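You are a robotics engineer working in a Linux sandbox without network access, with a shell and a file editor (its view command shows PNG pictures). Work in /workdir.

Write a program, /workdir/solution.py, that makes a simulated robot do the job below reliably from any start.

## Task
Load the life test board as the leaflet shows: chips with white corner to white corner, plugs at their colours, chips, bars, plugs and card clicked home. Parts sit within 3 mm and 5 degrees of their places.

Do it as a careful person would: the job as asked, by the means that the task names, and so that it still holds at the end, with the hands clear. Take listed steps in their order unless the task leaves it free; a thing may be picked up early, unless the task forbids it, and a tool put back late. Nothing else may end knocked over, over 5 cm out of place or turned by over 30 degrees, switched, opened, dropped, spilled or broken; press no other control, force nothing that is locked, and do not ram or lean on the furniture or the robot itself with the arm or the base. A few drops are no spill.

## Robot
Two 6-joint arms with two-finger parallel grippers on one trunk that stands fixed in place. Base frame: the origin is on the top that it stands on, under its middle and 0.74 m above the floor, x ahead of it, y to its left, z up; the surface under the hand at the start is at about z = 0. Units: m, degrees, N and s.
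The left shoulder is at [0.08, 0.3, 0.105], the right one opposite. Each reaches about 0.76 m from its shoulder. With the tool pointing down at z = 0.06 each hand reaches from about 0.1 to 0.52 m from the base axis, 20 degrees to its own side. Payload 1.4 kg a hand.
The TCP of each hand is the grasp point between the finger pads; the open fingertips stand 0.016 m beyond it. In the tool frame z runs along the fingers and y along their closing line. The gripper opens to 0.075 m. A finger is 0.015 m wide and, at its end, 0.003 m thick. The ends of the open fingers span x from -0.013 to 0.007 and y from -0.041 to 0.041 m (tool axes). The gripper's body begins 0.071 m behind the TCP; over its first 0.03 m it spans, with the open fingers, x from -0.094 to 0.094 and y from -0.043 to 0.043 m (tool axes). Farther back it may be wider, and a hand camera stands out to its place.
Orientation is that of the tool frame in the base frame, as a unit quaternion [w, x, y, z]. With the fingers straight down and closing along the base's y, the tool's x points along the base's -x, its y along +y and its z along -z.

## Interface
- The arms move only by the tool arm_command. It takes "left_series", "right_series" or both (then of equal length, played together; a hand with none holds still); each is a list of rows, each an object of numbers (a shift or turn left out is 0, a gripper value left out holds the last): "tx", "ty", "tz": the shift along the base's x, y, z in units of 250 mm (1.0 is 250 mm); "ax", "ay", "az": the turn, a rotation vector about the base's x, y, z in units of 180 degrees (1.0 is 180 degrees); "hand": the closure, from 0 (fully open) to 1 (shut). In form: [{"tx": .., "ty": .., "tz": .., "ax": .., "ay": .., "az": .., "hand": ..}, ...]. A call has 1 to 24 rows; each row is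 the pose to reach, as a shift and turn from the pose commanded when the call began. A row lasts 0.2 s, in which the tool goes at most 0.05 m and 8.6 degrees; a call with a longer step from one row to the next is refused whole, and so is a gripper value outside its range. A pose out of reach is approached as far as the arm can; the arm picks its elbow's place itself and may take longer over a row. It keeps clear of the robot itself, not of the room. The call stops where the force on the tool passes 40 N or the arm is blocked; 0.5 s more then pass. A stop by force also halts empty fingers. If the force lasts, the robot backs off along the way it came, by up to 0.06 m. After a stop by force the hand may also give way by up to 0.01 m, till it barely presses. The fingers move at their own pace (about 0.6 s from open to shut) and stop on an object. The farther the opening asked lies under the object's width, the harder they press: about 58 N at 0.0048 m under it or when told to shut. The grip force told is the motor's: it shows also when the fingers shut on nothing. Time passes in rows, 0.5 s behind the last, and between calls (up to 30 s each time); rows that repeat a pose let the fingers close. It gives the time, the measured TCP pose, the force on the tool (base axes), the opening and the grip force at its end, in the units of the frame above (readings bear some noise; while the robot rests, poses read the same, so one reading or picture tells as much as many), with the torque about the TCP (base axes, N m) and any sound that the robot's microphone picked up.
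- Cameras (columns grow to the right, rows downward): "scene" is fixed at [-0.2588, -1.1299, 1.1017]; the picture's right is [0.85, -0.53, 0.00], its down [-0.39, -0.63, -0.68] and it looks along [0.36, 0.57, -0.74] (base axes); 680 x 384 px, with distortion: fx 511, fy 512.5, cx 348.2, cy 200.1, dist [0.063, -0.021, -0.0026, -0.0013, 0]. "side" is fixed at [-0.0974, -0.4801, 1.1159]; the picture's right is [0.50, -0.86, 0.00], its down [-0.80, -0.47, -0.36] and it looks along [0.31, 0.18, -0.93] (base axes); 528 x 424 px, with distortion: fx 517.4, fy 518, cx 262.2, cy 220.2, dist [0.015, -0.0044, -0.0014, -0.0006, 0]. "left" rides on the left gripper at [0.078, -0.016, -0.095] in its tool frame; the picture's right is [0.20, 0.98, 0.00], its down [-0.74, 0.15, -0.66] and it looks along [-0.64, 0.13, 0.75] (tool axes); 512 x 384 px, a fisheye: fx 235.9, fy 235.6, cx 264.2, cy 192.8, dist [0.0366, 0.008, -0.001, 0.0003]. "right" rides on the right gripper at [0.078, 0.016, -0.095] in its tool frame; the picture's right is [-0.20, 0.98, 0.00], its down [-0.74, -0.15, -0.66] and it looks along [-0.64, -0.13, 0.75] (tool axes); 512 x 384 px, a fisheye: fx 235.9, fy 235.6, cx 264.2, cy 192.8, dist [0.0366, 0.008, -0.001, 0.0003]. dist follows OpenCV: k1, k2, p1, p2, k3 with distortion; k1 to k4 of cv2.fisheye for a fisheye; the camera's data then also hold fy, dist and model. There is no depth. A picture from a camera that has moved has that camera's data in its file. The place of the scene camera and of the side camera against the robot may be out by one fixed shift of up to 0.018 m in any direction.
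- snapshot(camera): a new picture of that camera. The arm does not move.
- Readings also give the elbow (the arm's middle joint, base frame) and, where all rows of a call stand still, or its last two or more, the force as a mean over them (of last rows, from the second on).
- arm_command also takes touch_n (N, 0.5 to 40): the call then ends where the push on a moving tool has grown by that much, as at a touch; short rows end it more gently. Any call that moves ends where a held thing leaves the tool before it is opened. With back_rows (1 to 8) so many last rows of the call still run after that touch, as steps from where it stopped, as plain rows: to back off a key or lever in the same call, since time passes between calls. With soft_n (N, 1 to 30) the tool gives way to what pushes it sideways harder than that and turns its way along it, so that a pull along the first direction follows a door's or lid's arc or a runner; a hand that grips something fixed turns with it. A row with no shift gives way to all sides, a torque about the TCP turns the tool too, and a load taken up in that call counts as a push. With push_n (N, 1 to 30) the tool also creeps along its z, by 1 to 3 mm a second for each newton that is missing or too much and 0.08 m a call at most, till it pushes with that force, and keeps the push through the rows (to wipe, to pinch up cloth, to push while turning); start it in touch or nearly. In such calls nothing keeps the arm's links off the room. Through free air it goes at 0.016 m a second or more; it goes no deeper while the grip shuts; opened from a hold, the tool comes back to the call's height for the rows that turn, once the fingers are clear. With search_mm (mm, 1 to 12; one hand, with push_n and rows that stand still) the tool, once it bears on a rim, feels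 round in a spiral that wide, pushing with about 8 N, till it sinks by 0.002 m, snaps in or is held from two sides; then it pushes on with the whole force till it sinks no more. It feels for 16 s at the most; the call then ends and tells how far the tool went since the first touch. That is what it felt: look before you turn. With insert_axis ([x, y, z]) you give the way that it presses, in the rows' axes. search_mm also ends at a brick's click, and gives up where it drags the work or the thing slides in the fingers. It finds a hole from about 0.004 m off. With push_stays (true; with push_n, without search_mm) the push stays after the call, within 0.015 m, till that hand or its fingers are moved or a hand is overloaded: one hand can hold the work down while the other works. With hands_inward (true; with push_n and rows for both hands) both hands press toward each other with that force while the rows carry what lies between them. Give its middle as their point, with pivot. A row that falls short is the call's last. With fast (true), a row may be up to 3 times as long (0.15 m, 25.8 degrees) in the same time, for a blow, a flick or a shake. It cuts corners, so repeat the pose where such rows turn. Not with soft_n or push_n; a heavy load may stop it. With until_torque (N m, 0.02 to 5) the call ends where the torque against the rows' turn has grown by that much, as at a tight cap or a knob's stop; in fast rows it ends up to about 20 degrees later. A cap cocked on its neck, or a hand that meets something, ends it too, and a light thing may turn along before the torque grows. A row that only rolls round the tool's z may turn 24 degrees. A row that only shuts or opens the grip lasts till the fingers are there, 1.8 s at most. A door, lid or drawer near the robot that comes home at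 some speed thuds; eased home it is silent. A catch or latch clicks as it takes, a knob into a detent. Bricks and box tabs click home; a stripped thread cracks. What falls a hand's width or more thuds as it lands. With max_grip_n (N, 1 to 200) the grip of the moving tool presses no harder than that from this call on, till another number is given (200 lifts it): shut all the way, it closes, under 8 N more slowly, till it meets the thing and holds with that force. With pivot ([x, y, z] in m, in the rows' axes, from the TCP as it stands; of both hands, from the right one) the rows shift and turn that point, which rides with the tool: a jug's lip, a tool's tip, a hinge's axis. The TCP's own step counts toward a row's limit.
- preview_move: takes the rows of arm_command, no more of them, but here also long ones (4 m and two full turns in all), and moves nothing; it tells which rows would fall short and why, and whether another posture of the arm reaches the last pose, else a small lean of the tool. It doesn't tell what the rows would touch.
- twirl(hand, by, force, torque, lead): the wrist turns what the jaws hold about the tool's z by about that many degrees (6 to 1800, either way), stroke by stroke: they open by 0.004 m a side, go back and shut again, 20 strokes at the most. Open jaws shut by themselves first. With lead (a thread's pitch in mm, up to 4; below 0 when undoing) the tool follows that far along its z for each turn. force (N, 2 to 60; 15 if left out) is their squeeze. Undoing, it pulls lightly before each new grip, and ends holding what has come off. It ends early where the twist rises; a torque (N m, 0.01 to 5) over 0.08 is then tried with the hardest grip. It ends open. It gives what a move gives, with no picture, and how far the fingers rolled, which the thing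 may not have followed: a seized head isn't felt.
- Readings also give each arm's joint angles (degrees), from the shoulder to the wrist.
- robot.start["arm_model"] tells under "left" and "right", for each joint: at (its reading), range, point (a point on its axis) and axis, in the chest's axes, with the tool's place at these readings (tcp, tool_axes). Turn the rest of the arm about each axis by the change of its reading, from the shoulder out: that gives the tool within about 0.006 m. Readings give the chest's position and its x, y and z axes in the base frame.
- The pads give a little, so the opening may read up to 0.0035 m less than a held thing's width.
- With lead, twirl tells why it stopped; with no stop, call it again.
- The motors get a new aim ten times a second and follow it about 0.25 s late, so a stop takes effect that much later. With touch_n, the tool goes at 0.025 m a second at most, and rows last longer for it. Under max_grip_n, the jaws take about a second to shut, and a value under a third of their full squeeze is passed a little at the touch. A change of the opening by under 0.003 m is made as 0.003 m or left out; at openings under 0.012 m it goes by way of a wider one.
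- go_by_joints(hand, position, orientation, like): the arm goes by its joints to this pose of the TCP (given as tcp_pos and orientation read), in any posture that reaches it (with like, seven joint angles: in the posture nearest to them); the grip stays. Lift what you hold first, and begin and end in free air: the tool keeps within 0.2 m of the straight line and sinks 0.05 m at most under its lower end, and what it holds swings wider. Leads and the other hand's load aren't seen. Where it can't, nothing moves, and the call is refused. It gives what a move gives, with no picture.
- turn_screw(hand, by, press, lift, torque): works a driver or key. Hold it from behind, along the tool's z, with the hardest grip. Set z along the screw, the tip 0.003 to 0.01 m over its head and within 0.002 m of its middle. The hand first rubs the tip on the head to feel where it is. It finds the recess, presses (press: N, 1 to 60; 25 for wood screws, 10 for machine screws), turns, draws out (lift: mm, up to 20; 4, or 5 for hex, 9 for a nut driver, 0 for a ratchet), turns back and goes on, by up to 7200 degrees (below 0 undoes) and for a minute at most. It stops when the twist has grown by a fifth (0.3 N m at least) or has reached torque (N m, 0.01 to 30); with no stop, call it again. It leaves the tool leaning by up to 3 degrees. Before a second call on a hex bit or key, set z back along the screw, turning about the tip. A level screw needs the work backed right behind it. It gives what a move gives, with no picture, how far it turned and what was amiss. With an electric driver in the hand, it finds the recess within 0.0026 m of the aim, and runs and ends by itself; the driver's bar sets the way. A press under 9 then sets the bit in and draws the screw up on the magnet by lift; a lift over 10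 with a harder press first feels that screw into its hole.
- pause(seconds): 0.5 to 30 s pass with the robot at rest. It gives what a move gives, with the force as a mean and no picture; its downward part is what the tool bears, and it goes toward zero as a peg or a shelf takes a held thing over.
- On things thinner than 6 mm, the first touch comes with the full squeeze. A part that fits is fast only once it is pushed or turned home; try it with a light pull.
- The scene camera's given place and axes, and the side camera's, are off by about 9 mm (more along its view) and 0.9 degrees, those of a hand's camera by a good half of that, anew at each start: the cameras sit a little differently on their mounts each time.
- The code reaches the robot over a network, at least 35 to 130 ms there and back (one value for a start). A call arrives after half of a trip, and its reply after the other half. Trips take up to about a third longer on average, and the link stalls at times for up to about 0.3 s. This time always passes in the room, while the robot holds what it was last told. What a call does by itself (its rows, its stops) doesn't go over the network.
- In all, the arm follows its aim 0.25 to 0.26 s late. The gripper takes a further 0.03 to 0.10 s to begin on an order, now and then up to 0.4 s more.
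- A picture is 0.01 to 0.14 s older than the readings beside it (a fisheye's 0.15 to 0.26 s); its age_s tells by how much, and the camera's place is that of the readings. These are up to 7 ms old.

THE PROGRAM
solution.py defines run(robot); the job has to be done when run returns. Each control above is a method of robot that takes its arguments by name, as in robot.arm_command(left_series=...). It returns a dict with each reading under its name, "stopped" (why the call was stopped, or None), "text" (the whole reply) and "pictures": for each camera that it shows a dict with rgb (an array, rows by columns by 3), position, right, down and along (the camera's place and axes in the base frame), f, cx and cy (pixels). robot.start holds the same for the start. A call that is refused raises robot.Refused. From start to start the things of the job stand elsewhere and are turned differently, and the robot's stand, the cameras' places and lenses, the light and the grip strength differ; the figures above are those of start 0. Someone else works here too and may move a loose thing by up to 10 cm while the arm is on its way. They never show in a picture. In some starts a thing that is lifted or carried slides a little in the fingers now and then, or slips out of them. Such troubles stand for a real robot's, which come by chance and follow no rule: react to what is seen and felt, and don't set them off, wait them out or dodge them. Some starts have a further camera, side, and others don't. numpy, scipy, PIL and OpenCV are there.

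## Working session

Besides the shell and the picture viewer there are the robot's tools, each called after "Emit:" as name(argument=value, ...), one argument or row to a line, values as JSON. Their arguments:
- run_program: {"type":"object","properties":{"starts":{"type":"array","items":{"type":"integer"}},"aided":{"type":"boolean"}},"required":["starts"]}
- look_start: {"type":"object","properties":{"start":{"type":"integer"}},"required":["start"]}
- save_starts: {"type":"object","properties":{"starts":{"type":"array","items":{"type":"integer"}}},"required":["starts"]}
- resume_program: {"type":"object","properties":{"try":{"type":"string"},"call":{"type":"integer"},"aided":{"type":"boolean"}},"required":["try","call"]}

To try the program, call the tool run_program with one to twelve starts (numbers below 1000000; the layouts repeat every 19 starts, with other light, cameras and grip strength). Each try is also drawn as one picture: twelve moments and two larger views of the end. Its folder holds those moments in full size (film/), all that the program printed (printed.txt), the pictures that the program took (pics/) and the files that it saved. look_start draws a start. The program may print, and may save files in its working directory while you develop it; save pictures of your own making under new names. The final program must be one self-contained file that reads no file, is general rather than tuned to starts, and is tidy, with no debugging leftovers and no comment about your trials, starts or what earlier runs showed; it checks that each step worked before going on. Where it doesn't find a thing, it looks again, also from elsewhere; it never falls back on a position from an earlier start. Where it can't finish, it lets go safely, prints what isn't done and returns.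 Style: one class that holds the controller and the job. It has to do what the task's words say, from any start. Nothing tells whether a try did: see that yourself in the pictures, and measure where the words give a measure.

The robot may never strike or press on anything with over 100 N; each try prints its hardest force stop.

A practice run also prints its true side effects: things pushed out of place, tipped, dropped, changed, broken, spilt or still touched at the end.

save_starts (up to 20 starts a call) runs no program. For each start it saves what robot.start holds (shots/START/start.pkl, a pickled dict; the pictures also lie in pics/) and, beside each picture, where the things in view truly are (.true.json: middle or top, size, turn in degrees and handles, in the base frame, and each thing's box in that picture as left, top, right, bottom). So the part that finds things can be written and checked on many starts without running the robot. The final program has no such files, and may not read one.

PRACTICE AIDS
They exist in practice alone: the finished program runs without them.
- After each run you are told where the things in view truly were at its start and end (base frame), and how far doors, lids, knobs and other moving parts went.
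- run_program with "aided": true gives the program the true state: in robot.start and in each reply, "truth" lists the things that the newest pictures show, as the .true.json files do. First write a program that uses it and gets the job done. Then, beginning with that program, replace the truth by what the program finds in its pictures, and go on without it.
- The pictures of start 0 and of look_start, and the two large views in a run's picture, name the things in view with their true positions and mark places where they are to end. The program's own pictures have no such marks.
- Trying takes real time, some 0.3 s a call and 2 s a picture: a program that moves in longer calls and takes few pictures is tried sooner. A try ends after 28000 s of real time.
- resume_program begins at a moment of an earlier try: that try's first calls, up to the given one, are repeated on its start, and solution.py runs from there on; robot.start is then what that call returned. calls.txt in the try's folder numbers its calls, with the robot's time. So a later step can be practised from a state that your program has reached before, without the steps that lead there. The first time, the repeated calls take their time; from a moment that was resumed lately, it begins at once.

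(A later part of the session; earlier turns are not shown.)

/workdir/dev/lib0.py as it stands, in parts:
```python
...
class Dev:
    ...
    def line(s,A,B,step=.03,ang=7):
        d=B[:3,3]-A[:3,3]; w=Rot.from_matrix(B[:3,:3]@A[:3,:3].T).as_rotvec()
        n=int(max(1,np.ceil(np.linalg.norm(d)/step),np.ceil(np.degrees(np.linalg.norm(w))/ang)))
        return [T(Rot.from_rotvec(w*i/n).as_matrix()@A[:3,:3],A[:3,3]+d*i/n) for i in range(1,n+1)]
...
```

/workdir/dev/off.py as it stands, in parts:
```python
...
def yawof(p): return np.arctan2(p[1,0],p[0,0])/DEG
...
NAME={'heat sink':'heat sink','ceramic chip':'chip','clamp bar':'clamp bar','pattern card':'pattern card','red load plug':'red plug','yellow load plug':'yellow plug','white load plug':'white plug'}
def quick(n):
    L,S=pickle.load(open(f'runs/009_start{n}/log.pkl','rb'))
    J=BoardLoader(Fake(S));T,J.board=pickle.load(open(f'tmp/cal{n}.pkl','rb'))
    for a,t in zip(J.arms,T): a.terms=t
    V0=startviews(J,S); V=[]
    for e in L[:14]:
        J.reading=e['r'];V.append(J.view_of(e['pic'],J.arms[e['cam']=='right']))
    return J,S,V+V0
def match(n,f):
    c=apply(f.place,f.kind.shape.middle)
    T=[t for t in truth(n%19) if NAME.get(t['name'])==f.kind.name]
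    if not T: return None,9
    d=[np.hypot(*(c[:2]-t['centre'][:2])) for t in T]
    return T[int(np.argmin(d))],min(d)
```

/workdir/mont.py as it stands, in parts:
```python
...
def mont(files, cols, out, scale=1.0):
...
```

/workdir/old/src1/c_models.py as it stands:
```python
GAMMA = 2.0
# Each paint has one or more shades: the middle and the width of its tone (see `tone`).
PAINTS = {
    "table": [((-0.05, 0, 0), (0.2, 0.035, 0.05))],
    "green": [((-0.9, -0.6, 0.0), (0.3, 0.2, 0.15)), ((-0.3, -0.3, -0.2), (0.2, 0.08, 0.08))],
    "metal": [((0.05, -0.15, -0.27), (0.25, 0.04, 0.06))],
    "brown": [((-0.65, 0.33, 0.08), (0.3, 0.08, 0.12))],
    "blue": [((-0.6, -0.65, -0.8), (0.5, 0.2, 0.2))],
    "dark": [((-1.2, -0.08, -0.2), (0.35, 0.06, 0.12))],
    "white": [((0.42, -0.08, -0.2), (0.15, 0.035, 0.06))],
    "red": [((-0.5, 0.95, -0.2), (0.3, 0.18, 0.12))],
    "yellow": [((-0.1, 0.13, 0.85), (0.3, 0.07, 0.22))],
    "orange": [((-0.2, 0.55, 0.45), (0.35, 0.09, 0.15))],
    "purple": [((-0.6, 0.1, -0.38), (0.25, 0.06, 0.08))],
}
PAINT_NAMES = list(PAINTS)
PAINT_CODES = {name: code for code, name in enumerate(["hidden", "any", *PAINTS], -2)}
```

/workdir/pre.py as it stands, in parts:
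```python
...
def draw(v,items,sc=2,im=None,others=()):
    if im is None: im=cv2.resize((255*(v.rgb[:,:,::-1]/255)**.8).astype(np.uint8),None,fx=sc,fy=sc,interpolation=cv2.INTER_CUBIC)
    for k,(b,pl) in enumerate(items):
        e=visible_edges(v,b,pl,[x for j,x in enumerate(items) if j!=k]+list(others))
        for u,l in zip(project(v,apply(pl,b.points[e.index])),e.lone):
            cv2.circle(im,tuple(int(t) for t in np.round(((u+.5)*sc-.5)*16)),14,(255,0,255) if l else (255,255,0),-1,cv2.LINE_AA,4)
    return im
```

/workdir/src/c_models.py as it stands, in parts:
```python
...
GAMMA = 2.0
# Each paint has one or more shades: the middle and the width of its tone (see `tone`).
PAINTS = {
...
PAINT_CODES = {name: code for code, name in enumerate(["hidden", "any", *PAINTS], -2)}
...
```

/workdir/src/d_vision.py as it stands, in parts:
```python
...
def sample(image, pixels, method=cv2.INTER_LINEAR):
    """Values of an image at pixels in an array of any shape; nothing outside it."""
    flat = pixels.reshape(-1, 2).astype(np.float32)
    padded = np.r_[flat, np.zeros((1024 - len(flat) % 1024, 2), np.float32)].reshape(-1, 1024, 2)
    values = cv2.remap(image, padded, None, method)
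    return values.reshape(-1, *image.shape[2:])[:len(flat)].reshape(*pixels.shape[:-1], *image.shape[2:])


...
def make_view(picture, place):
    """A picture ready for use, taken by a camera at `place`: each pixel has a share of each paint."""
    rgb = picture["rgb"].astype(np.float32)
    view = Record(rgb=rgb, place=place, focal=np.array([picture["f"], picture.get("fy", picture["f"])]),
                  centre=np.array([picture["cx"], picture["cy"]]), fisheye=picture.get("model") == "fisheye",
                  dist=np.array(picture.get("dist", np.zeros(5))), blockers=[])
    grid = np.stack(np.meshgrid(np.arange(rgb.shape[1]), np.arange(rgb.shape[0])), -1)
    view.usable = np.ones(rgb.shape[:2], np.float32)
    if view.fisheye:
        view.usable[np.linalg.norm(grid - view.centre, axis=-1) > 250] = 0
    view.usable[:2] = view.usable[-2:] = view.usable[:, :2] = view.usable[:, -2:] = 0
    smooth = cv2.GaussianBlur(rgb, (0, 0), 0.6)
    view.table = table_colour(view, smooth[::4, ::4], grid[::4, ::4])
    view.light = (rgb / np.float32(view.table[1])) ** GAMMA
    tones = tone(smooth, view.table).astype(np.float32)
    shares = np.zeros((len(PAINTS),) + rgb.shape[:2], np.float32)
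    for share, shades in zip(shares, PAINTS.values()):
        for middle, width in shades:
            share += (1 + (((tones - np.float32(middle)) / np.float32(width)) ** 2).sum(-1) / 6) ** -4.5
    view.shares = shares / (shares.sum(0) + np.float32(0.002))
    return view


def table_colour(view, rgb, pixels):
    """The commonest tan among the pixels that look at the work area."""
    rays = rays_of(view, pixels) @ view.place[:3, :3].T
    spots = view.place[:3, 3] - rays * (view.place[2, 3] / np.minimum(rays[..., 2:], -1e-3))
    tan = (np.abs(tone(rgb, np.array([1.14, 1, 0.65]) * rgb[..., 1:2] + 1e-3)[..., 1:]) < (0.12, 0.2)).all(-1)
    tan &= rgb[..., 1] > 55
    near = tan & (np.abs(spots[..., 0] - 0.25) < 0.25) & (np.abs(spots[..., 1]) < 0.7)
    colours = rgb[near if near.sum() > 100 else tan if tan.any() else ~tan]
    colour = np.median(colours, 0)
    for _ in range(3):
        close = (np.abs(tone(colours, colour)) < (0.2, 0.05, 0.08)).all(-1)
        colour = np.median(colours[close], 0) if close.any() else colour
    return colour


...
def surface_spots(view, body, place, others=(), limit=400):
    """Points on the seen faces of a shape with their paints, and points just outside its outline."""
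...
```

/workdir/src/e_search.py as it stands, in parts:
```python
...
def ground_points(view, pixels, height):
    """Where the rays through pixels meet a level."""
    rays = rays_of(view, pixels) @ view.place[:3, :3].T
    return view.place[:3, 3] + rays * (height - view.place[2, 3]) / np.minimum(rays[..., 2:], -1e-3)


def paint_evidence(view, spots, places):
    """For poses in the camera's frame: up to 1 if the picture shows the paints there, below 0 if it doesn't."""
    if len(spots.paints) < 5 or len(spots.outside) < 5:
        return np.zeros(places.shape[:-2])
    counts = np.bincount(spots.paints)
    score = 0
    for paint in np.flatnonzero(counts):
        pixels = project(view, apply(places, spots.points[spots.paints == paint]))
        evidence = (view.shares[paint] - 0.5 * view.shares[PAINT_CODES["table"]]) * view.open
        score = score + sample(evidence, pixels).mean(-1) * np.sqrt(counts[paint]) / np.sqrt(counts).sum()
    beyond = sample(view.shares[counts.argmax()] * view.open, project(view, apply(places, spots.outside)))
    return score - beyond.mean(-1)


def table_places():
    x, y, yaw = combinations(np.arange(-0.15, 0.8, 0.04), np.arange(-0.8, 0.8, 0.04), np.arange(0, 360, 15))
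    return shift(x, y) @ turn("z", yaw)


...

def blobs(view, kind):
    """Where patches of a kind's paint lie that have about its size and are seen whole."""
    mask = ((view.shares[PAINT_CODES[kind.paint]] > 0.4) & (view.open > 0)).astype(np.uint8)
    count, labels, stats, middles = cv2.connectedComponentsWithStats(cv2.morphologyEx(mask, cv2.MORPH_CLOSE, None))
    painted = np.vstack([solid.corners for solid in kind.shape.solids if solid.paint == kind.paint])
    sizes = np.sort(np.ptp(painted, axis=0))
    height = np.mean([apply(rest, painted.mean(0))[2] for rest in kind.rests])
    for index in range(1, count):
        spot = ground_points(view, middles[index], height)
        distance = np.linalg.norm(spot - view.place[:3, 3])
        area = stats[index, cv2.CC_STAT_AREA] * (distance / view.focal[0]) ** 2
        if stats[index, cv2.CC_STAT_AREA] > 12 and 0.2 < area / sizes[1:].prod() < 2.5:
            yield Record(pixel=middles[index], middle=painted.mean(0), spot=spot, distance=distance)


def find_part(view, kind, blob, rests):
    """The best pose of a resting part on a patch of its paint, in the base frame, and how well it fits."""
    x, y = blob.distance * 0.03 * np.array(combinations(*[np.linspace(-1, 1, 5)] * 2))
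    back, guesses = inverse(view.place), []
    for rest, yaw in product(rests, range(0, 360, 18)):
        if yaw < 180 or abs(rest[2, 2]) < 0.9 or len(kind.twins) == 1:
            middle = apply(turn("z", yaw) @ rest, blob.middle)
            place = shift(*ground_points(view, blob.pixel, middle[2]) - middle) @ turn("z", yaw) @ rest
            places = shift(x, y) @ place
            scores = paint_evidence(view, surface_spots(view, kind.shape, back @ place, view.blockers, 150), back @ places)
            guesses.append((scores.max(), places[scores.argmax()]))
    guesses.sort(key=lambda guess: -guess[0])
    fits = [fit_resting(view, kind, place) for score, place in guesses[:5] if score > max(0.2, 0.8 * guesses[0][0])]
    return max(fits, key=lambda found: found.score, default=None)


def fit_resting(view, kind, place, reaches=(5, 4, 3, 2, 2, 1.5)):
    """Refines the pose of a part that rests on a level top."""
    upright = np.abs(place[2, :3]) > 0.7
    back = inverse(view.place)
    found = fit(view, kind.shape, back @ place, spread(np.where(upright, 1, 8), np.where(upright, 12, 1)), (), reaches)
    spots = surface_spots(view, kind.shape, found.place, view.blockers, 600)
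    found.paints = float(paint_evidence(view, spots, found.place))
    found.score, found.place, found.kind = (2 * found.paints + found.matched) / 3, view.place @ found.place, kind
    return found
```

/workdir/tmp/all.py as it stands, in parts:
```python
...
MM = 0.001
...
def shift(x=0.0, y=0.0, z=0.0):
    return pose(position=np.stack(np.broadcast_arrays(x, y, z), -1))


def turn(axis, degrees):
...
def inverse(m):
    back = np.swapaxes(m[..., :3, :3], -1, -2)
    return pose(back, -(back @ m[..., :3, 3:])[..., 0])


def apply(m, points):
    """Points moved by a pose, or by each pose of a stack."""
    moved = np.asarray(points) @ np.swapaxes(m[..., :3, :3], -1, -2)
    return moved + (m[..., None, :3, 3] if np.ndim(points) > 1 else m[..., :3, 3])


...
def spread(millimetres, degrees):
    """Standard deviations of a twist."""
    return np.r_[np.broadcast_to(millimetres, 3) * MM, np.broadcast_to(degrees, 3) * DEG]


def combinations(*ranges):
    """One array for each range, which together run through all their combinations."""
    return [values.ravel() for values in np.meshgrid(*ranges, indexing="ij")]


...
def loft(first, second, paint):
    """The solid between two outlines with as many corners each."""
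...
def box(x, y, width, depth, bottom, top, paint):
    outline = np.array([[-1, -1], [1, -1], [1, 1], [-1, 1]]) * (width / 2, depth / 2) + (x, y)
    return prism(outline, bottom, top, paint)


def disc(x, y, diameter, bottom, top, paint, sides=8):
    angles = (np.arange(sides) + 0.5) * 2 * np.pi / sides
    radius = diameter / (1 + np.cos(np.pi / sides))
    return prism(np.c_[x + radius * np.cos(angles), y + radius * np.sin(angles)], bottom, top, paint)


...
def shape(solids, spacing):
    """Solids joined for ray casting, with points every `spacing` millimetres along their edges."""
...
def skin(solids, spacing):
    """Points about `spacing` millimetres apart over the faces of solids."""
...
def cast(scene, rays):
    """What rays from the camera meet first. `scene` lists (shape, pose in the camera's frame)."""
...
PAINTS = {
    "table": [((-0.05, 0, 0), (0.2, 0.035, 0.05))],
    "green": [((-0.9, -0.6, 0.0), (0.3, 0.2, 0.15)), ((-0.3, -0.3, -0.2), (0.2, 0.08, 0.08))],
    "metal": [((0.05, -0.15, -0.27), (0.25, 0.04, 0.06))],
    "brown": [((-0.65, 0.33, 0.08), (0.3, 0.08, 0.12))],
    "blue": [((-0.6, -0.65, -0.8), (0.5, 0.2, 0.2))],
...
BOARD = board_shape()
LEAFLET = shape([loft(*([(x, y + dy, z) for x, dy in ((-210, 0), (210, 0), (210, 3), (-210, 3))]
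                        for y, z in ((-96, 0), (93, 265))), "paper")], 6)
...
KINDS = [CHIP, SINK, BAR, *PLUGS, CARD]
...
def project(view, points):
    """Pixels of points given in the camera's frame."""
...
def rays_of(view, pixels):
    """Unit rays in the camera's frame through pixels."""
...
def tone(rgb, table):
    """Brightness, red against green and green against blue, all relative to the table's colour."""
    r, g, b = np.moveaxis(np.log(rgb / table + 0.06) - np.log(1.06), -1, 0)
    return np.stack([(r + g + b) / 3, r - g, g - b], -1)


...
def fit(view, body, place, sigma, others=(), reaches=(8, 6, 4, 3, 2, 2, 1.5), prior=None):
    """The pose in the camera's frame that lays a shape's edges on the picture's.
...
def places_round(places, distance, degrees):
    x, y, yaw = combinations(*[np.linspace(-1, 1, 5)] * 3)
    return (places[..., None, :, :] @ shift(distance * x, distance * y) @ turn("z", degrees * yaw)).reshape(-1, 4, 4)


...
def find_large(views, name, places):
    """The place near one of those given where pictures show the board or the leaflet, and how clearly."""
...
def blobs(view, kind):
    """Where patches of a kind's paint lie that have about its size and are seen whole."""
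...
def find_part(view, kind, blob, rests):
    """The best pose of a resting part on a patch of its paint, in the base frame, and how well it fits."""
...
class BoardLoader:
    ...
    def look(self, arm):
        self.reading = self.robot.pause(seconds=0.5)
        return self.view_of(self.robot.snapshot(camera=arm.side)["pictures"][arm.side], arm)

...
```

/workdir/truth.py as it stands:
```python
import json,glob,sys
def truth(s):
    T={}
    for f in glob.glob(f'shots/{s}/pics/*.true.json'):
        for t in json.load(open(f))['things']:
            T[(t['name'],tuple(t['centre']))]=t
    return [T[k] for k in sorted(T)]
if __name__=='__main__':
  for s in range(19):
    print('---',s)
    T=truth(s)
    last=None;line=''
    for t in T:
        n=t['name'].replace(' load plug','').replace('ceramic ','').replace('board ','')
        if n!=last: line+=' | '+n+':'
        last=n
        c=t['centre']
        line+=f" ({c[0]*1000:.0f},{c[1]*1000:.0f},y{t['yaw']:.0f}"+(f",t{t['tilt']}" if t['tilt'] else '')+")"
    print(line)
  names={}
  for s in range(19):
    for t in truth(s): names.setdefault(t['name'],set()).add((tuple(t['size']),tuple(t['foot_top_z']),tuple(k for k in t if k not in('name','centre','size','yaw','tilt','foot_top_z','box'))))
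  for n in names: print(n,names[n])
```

View /workdir/tmp/a.png

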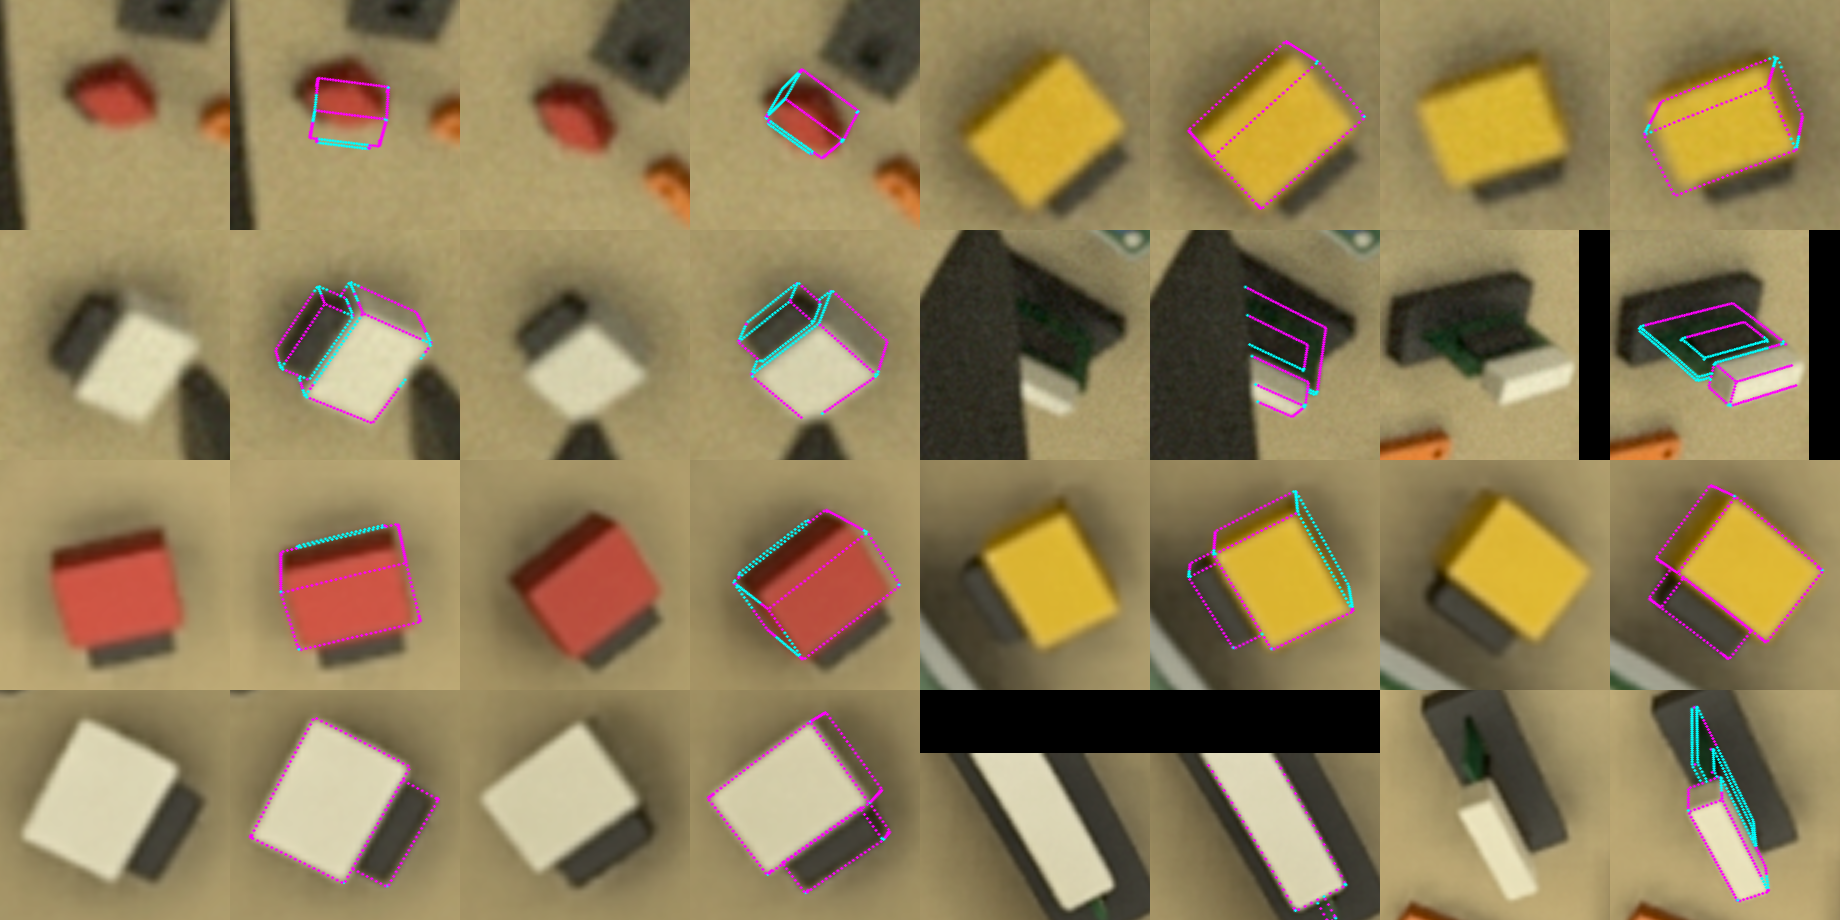

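```bash
cd /workdir && cat > tmp/t11.py <<'E'
exec(open("dev/off.py").read())
K={k.name:k for k in KINDS}
D=[]
def collect(v,body,pl,tag,n):
    px=project(v,apply(pl,body.corners));lo=np.maximum(px.min(0)-6,3).astype(int);hi=np.minimum(px.max(0)+6,np.array(v.rgb.shape[1::-1])-3).astype(int)
    if (hi-lo).min()<5: return
    g=np.stack(np.meshgrid(np.arange(lo[0],hi[0]),np.arange(lo[1],hi[1])),-1)
    h=cast([(body,pl)]+v.blockers,rays_of(v,g.reshape(-1,2)))
    up=(h.normal@v.place[:3,:3].T)[:,2]>.5
    lab=np.where(h.item==0,(h.paint+2)*2+up,np.where(h.item<0,200,201)).reshape(g.shape[:2]).astype(np.uint8)
    k=np.ones((3,3),np.uint8);ok=(cv2.erode(lab,k)==cv2.dilate(lab,k))&(v.open[lo[1]:hi[1],lo[0]:hi[0]]>0)
    T=tone(cv2.GaussianBlur(v.rgb,(0,0),.6),v.table)[lo[1]:hi[1],lo[0]:hi[0]]
    for l in np.unique(lab[ok]):
        t=T[ok&(lab==l)]
        if len(t)>60: t=t[np.random.choice(len(t),60,replace=False)]
        if l!=201 and (l>=4 or l==200): D.append((n,'hand' if v.arm else 'fixed',tag,'around' if l==200 else list(PAINTS)[l//2-2],l%2,t))
for n in range(19,29):
    J,S,V=quick(n)
    for i,v in enumerate(V):
        pl=inverse(v.place)@J.board
        r=fit(v,BOARD,pl,spread(15,1),reaches=(10,8,6,4,3,2,2,1.5))
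        if r.count>200 and r.matched>.7 and v.arm: collect(v,BOARD,r.place,'board',n)
        for t in truth(n%19):
            if t['name'] not in NAME: continue
            k=K[NAME[t['name']]];c=np.array(t['centre'])
            if v.arm and np.linalg.norm(c-v.place[:3,3])>.4: continue
            for b in blobs(v,k):
                if np.hypot(*(b.spot-c)[:2])<.025:
                    f=find_part(v,k,b,k.rests[:1] if t['tilt'] or 'plug' not in k.name else k.rests[2:])
                    if f and f.matched>.7 and match(n,f)[1]<.02: collect(v,k.shape,inverse(v.place)@f.place,k.name,n)
pickle.dump(D,open('tmp/tones.pkl','wb'))
E
python tmp/t11.py; cat > tmp/t12.py <<'E'
import pickle,numpy as np
np.set_printoptions(precision=2,suppress=True,linewidth=170)
D=pickle.load(open('tmp/tones.pkl','rb'))
G={}
for n,cam,tag,p,up,t in D: G.setdefault((p,up,tag if p in('dark','white','yellow','green','blue') else '',cam),[]).append(t)
for k in sorted(G):
    t=np.vstack(G[k])
    if len(t)<60: continue
    q=np.percentile(t,[10,50,90],axis=0)
    print(k[0],'up' if k[1] else 'side',k[2],k[3],len(t),q[1],(q[2]-q[0])/2.56)
E
python tmp/t12.py
```

```text
around side  fixed 9960 [-0.08  0.   -0.  ] [0.33 0.02 0.04]
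around side  hand 25740 [-0.13 -0.   -0.01] [0.47 0.03 0.08]
blue side board hand 2704 [-1.32 -0.65 -0.72] [0.17 0.1  0.11]
blue side heat sink fixed 571 [-1.19 -0.5  -0.57] [0.21 0.18 0.19]
blue side heat sink hand 6661 [-1.26 -0.58 -0.61] [0.28 0.21 0.26]
blue up board hand 2693 [-0.29 -0.43 -0.77] [0.04 0.03 0.03]
blue up heat sink fixed 1618 [-0.42 -0.67 -0.85] [0.16 0.08 0.05]
blue up heat sink hand 6861 [-0.46 -0.68 -0.84] [0.17 0.07 0.05]
brown side  hand 4096 [-1.58  0.09  0.41] [0.27 0.09 0.15]
brown up  hand 4795 [-0.53  0.17  0.09] [0.08 0.02 0.06]
dark side board hand 2080 [-2.03 -0.2   0.18] [0.3  0.13 0.14]
dark side red plug hand 77 [-1.39  0.03  0.08] [0.24 0.02 0.09]
dark side white plug hand 72 [-1.46  0.03  0.15] [0.57 0.04 0.16]
dark side yellow plug hand 136 [-1.45  0.02  0.06] [0.18 0.03 0.12]
dark up board hand 2778 [-0.89 -0.11 -0.19] [0.07 0.03 0.03]
dark up red plug hand 197 [-0.89  0.03 -0.17] [0.09 0.08 0.06]
dark up white plug hand 402 [-0.92 -0.06 -0.16] [0.09 0.02 0.07]
dark up yellow plug hand 920 [-0.92 -0.04 -0.16] [0.09 0.04 0.13]
green side pattern card hand 74 [-1.68 -0.51  0.29] [0.27 0.19 0.13]
green up board hand 4860 [-0.67 -0.49  0.1 ] [0.26 0.15 0.13]
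metal side  hand 2323 [-0.8  -0.03 -0.04] [0.16 0.03 0.06]
metal up  hand 4321 [ 0.06 -0.12 -0.28] [0.09 0.01 0.02]
orange side  fixed 102 [-1.25  0.67  1.25] [0.07 0.05 0.16]
orange side  hand 1254 [-1.1   0.57  0.82] [0.24 0.09 0.3 ]
orange up  fixed 2497 [-0.2   0.51  0.47] [0.03 0.04 0.06]
orange up  hand 1500 [-0.23  0.51  0.52] [0.04 0.03 0.08]
purple up  fixed 894 [-0.33  0.07 -0.24] [0.04 0.02 0.07]
purple up  hand 8772 [-0.33  0.07 -0.33] [0.1  0.03 0.06]
red side  hand 326 [-1.34  0.79  0.22] [0.2  0.18 0.08]
red up  fixed 552 [-0.46  0.9  -0.12] [0.04 0.06 0.04]
red up  hand 513 [-0.48  0.89 -0.1 ] [0.06 0.08 0.05]
white side pattern card hand 160 [-0.23 -0.03 -0.08] [0.11 0.01 0.04]
white side white plug hand 834 [-0.32 -0.05 -0.15] [0.09 0.02 0.04]
white up board hand 3200 [ 0.32 -0.09 -0.23] [0.07 0.01 0.02]
white up chip hand 711 [ 0.38 -0.09 -0.24] [0.05 0.01 0.02]
white up pattern card fixed 382 [ 0.45 -0.09 -0.23] [0.04 0.01 0.02]
white up pattern card hand 240 [ 0.44 -0.1  -0.23] [0.06 0.01 0.01]
white up white plug fixed 581 [ 0.46 -0.09 -0.23] [0.05 0.01 0.01]
white up white plug hand 1140 [ 0.42 -0.09 -0.23] [0.03 0.01 0.02]
yellow side yellow plug hand 783 [-0.97  0.17  1.29] [0.17 0.02 0.48]
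yellow up chip fixed 1591 [-0.03  0.09  0.71] [0.05 0.03 0.13]
yellow up chip hand 8848 [-0.13  0.11  0.76] [0.16 0.03 0.12]
yellow up yellow plug fixed 525 [-0.07  0.08  0.92] [0.06 0.02 0.13]
yellow up yellow plug hand 1493 [-0.13  0.09  1.02] [0.06 0.02 0.12]
```

```bash
cd /workdir && python - <<'E'
s=open('src/c_models.py').read()
a=s.index('# Each paint has'); b=s.index('PAINT_CODES')
s=s[:a]+'''# Each paint's tones (see `tone`) lie near a line from its lit to its shaded look. The last triple is the line's width.
PAINTS = {
    "table": [(0.05, 0, 0), (-0.5, 0, 0.02), (0.1, 0.022, 0.04)],
    "green": [(-0.25, -0.28, -0.15), (-0.85, -0.6, 0.15), (-1.7, -0.5, 0.3), (0.15, 0.09, 0.08)],
    "metal": [(0.06, -0.12, -0.28), (-0.8, -0.03, -0.04), (0.1, 0.022, 0.035)],
    "brown": [(-0.5, 0.2, 0.09), (-1.55, 0.15, 0.4), (0.1, 0.055, 0.07)],
    "blue": [(-0.38, -0.58, -0.82), (-1.3, -0.6, -0.62), (0.15, 0.13, 0.11)],
    "dark": [(-0.92, -0.08, -0.18), (-1.9, -0.1, 0.13), (0.12, 0.05, 0.07)],
    "white": [(0.42, -0.09, -0.23), (-0.3, -0.045, -0.13), (0.09, 0.018, 0.035)],
    "red": [(-0.47, 0.9, -0.11), (-1.35, 0.8, 0.22), (0.12, 0.1, 0.07)],
    "yellow": [(-0.08, 0.1, 0.85), (-0.95, 0.17, 1.2), (0.12, 0.035, 0.18)],
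    "orange": [(-0.22, 0.51, 0.5), (-1.15, 0.58, 0.9), (0.1, 0.055, 0.13)],
    "purple": [(-0.33, 0.07, -0.31), (-1.2, 0.05, -0.15), (0.1, 0.035, 0.06)],
    "paper": [(0.1, -0.07, -0.17), (-0.3, -0.05, -0.12), (0.1, 0.022, 0.04)],
}
'''+s[b:]
open('src/c_models.py','w').write(s)
s=open('src/d_vision.py').read()
a=s.index('    tones = tone(smooth'); b=s.index('def table_colour')
s=s[:a]+'''    tones = tone(smooth, view.table).astype(np.float32)
    likeness = np.array([paint_likeness(tones, *np.float32(line)) for line in PAINTS.values()])
    view.shares, view.bright = (likeness / (likeness.max(0) + np.float32(0.005))) ** 2, tones[..., 0] > 0.15
    return view


def paint_likeness(tones, *line):
    """Up to 1 for tones on a paint's line, which is twice as wide at its shaded end."""
    *line, width = line
    least = np.inf
    for first, second in zip(line, line[1:]):
        way, offset = (second - first) / width, (tones - first) / width
        along = offset @ way
        share = np.clip(along / (way @ way), 0, 1)
        gap = np.einsum("...i,...i", offset, offset) - share * (2 * along - share * (way @ way))
        least = np.minimum(least, gap / (1 + share) ** 2)
    return (1 + least / 6) ** np.float32(-4)


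'''+s[b:]
open('src/d_vision.py','w').write(s)
s=open('src/e_search.py').read()
a=s.index('def paint_evidence'); b=s.index('def table_places')
s=s[:a]+'''def paint_evidence(view, spots, places, alone=0.0):
    """For poses in the camera's frame: up to 1 if the picture shows the paints there, below 0 if it doesn't.

    `alone` is the weight of having only the table or a dark holder round it.
    """
    if len(spots.paints) < 5 or len(spots.outside) < 5:
        return np.zeros(places.shape[:-2])

    def mean_share(paint, pixels):
        return sample(view.shares[paint], pixels) * sample(view.open, pixels)

    counts, score = np.bincount(spots.paints), 0
    for paint in np.flatnonzero(counts):
        pixels = project(view, apply(places, spots.points[spots.paints == paint]))
        evidence = mean_share(paint, pixels) - 0.5 * mean_share(PAINT_CODES["table"], pixels)
        score = score + evidence.mean(-1) * np.sqrt(counts[paint]) / np.sqrt(counts).sum()
    pixels = project(view, apply(places, spots.outside))
    score = score - mean_share(counts.argmax(), pixels).mean(-1)
    if alone:
        plain = np.maximum(*(sample(view.shares[PAINT_CODES[name]], pixels) for name in ("table", "dark")))
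        score = score - alone * (1 - plain).mean(-1)
    return score


'''+s[b:]
a=s.index('def blobs'); b=s.index('def fit_resting')
s=s[:a]+'''def blobs(view, kind):
    """Where patches of a kind's paint lie that have about its size."""
    mask = (view.shares[PAINT_CODES[kind.paint]] > 0.5) & (view.open > 0) & (view.bright | (kind.paint != "white"))
    count, _, stats, middles = cv2.connectedComponentsWithStats(cv2.morphologyEx(np.uint8(mask), cv2.MORPH_CLOSE, None))
    painted = np.vstack([solid.corners for solid in kind.shape.solids if solid.paint == kind.paint])
    sizes, middle = np.sort(np.ptp(painted, axis=0)), painted.mean(0)
    for index in range(1, count):
        spot = ground_points(view, middles[index], apply(kind.rests[0], middle)[2])
        distance = np.linalg.norm(spot - view.place[:3, 3])
        area = stats[index, cv2.CC_STAT_AREA] * (distance / view.focal[0]) ** 2
        if stats[index, cv2.CC_STAT_AREA] > 12 and 0.2 < area / sizes[1:].prod() < 2.5:
            yield Record(pixel=middles[index], middle=middle, spot=spot, distance=distance)


def find_part(view, kind, blob, rests):
    """The best pose of a resting part on a patch of its paint, in the base frame, and how well it fits."""
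    x, y = (0.004 + blob.distance * 0.005) * np.array(combinations(*[np.linspace(-1, 1, 5)] * 2))
    back, fits = inverse(view.place), []
    for rest in rests:
        guesses = []
        for yaw in range(0, 180 if abs(rest[2, 2]) > 0.9 and len(kind.twins) > 1 else 360, 18):
            middle = apply(turn("z", yaw) @ rest, blob.middle)
            places = shift(x, y) @ shift(*ground_points(view, blob.pixel, middle[2]) - middle) @ turn("z", yaw) @ rest
            spots = surface_spots(view, kind.shape, back @ places[len(x) // 2], view.blockers, 150)
            scores = paint_evidence(view, spots, back @ places, 0.5)
            guesses.append((scores.max(), places[scores.argmax()]))
        guesses.sort(key=lambda guess: -guess[0])
        fits += [fit_resting(view, kind, place) for score, place in guesses[:4] if score > max(0.2, guesses[0][0] - 0.12)]
    return max(fits, key=lambda found: found.score, default=None)


'''+s[b:]
s=s.replace("paint_evidence(view, spots, found.place))","paint_evidence(view, spots, found.place, 0.5))").replace("(2 * found.paints + found.matched) / 3","(found.paints + found.matched) / 2")
open('src/e_search.py','w').write(s)
E
cat > tmp/t9.py <<'E'
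exec(open("dev/off.py").read())
for n in map(int,sys.argv[1:]):
    J,S,V=quick(n);t0=time.time();F=[];nb=0
    for i,v in enumerate(V):
        for k in KINDS:
            for b in blobs(v,k):
                on=np.abs(apply(inverse(J.board),b.spot))[:2]
                if (on<(.159,.079)).all() or not(-.25<b.spot[0]<.8 and abs(b.spot[1])<.95) or (v.arm and b.distance>.6): continue
                nb+=1
                f=find_part(v,k,b,k.rests)
                if f: f.i=i;f.distance=b.distance;F.append(f)
    out=[]
    for f in F:
        t,d=match(n,f);ok=d<.03;pose_ok=False
        if ok:
            lying=abs(f.place[2,2])<.5
            dy=(yawof(f.place)-t['yaw']+90)%180-90
            pose_ok=lying==(t['tilt']>45) and abs(dy)<12
        out.append(Record(n=n,i=f.i,kind=f.kind.name,place=f.place,score=f.score,paints=f.paints,matched=f.matched,count=f.count,ok=ok,pose_ok=pose_ok,d=d,distance=f.distance,hand=V[f.i].arm is not None,t=t))
    pickle.dump(out,open(f'tmp/finds{n}.pkl','wb'));print(n,nb,round(time.time()-t0),end='; ')
E
cat > tmp/t13.py <<'E'
exec(open("dev/off.py").read())
F=[f for n in map(int,sys.argv[1:]) for f in pickle.load(open(f'tmp/finds{n}.pkl','rb'))]
print()
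for k in KINDS:
    for hand in(True,False):
        fs=[f for f in F if f.kind==k.name and f.hand==hand]
        P=lambda x:np.percentile([f.score for f in x],[5,25,50,90,100]).round(2) if x else ''
        g=[f for f in fs if f.pose_ok];w=[f for f in fs if f.ok and not f.pose_ok];b=[f for f in fs if not f.ok]
        print(k.name[:9],'hand' if hand else 'fix ','good',len(g),P(g),'wrongpose',len(w),P(w)[2:] if w else '','false',len(b),P(b)[2:] if b else '')
E
(python tmp/t9.py 19 21 & python tmp/t9.py 24 25; wait); python tmp/t13.py 19 21 24 25
```

```text
19 240 22; 21 228 23; 24 247 23; 25 246 23; 
chip hand good 65 [0.61 0.68 0.71 0.77 0.79] wrongpose 2 [0.74 0.76 0.76] false 4 [0.35 0.38 0.39]
chip fix  good 7 [0.58 0.59 0.61 0.62 0.63] wrongpose 0  false 1 [0.42 0.42 0.42]
heat sink hand good 63 [0.6  0.76 0.84 0.9  0.91] wrongpose 3 [0.37 0.47 0.5 ] false 0 
heat sink fix  good 18 [0.7  0.8  0.83 0.86 0.87] wrongpose 0  false 4 [0.62 0.8  0.82]
clamp bar hand good 33 [0.53 0.7  0.77 0.88 0.9 ] wrongpose 2 [0.27 0.3  0.31] false 0 
clamp bar fix  good 22 [0.69 0.8  0.82 0.84 0.85] wrongpose 0  false 0 
white plu hand good 9 [0.57 0.62 0.63 0.78 0.81] wrongpose 0  false 37 [0.31 0.48 0.7 ]
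white plu fix  good 4 [0.49 0.59 0.65 0.66 0.67] wrongpose 4 [0.71 0.8  0.83] false 18 [0.45 0.58 0.59]
yellow pl hand good 15 [0.61 0.64 0.68 0.73 0.76] wrongpose 0  false 41 [0.35 0.43 0.55]
yellow pl fix  good 5 [0.58 0.6  0.67 0.71 0.72] wrongpose 2 [0.67 0.68 0.68] false 13 [0.5  0.56 0.59]
red plug hand good 8 [0.63 0.69 0.72 0.75 0.75] wrongpose 1 [0.59 0.59 0.59] false 0 
red plug fix  good 5 [0.64 0.66 0.67 0.72 0.72] wrongpose 2 [0.69 0.75 0.76] false 0 
pattern c hand good 15 [0.47 0.51 0.56 0.7  0.76] wrongpose 0  false 1 [0.1 0.1 0.1]
pattern c fix  good 8 [0.51 0.57 0.67 0.71 0.73] wrongpose 0  false 3 [0.38 0.47 0.49]
```

```bash
cd /workdir && cat > tmp/t10.py <<'E'
exec(open("dev/off.py").read())
K={k.name:k for k in KINDS}
ims=[]
for n in map(int,sys.argv[1:]):
    J,S,V=quick(n);F=pickle.load(open(f'tmp/finds{n}.pkl','rb'))
    for f in F:
        if (not f.pose_ok and f.score>.56) or (f.pose_ok and f.score<.55 and f.hand):
            v=V[f.i];pl=inverse(v.place)@f.place
            px=project(v,apply(pl,K[f.kind].shape.corners));sc=int(np.clip(110/np.ptp(px,axis=0).max(),2,7))
            u=(px.mean(0)*sc).astype(int)+120
            im=cv2.copyMakeBorder(draw(v,[(K[f.kind].shape,pl)],sc),120,120,120,120,0)[u[1]-80:u[1]+80,u[0]-80:u[0]+80].copy()
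            cv2.putText(im,f"{f.kind[:7]} {f.paints:.2f} {f.matched:.2f}",(2,12),0,.42,(255,255,255),1)
            cv2.putText(im,f"{n}/{f.i} {'OK' if f.pose_ok else 'pose' if f.ok else 'false'}",(2,155),0,.42,(255,255,255),1)
            ims.append(im)
mont(ims,10,'tmp/a.png')
E
python tmp/t10.py 19 21 24 25
```

```text
(no output)
```

View /workdir/tmp/a.png

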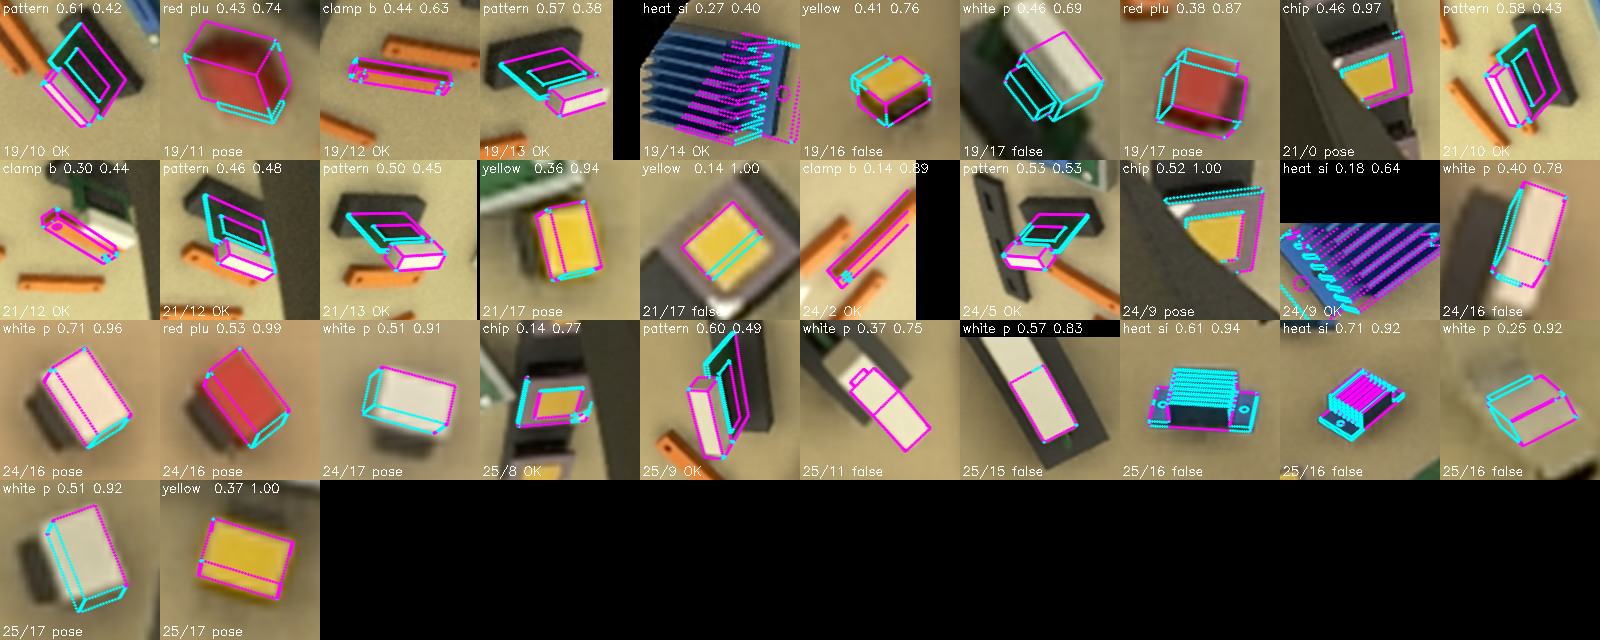

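```bash
cd /workdir && cat > src/g_map.py <<'E'
# ---------------------------------------------------------------- what stands in the way

CELL, MAP_CORNER, MAP_SIZE = 2 * MM, np.array([-0.4, -1.0]), (620, 1000)
HOLDER_TOP = 12 * MM
FREE, UNSEEN, TAKEN = 1, 0, -1
MAST = shape([disc(0, 0, 84, 0, 45, "dark", 16), disc(0, 0, 56, 0, 110, "dark"), box(-100, 0, 240, 44, 0, 900, "dark")], 99)
OWN_FOOT = shape([disc(0, 0, 112, 0, 160, "dark", 16)], 99)
LEAFLET_BULK = shape([box(0, y / 2, 444, 220 + y * -1, 0, 0, "paper") if False else
                      box(0, 10 * step, 444, 220 - 20 * step, 0, 28 * (step + 1), "paper") for step in range(10)], 99)
HAND_BULK = skin([box(-42, 0, 110, 92, -110, -66, "dark"), box(-87, 0, 20, 92, -66, -56, "dark"),
                  disc(-44, 0, 80, -270, -110, "dark"), box(40, 0, 64, 50, -110, -80, "dark"),
                  box(83, 0, 24, 56, -125, -101, "dark")], 24)
E
sed -i 's/box(0, y \/ 2, 444, 220 + y \* -1, 0, 0, "paper") if False else$//' src/g_map.py && cat > tmp/t14.py <<'E'
exec(open("dev/off.py").read())
J,S,V=quick(24)
print(len(HAND_BULK))
def wire(v,im,solids,P,sc,col):
    for s in solids:
        for a,b in s.edges:
            u=(project(v,apply(inverse(v.place)@P,np.linspace(a,b,12)))+.5)*sc
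            cv2.polylines(im,[u.astype(np.int32)],False,col,1,cv2.LINE_AA)
ims=[]
pole=loft(*([(-.35*(z-50)+18*np.cos(a),18*np.sin(a),z) for a in np.arange(8)*np.pi/4] for z in(50,500)),'dark')
for i in(0,1,7,8):
    v=V[i];im=draw(v,[],1.4);wire(v,im,MAST.solids[:2]+[pole],np.eye(4),1.4,(255,0,255));ims.append(im)
r=fit(V[4],LEAFLET,inverse(V[4].place)@find_large(V[:5]+V[14:],'leaflet',places_round(shift(.232,.589)@turn('z',23),.04,8))[0],spread([20,20,1],[.5,.5,5]),reaches=(15,10,8,6,4,3,2))
P=V[4].place@r.place;print(P[:3,3],yawof(P),r.matched)
for i in(3,4):
    v=V[i];im=draw(v,[],1.4);wire(v,im,LEAFLET.solids,P,1.4,(255,0,255));ims.append(im)
mont(ims,3,'tmp/a.png',.85)
E
python tmp/t14.py
```

```text
248
[0.218 0.593 0.001] 23.737675149909933 0.83
```

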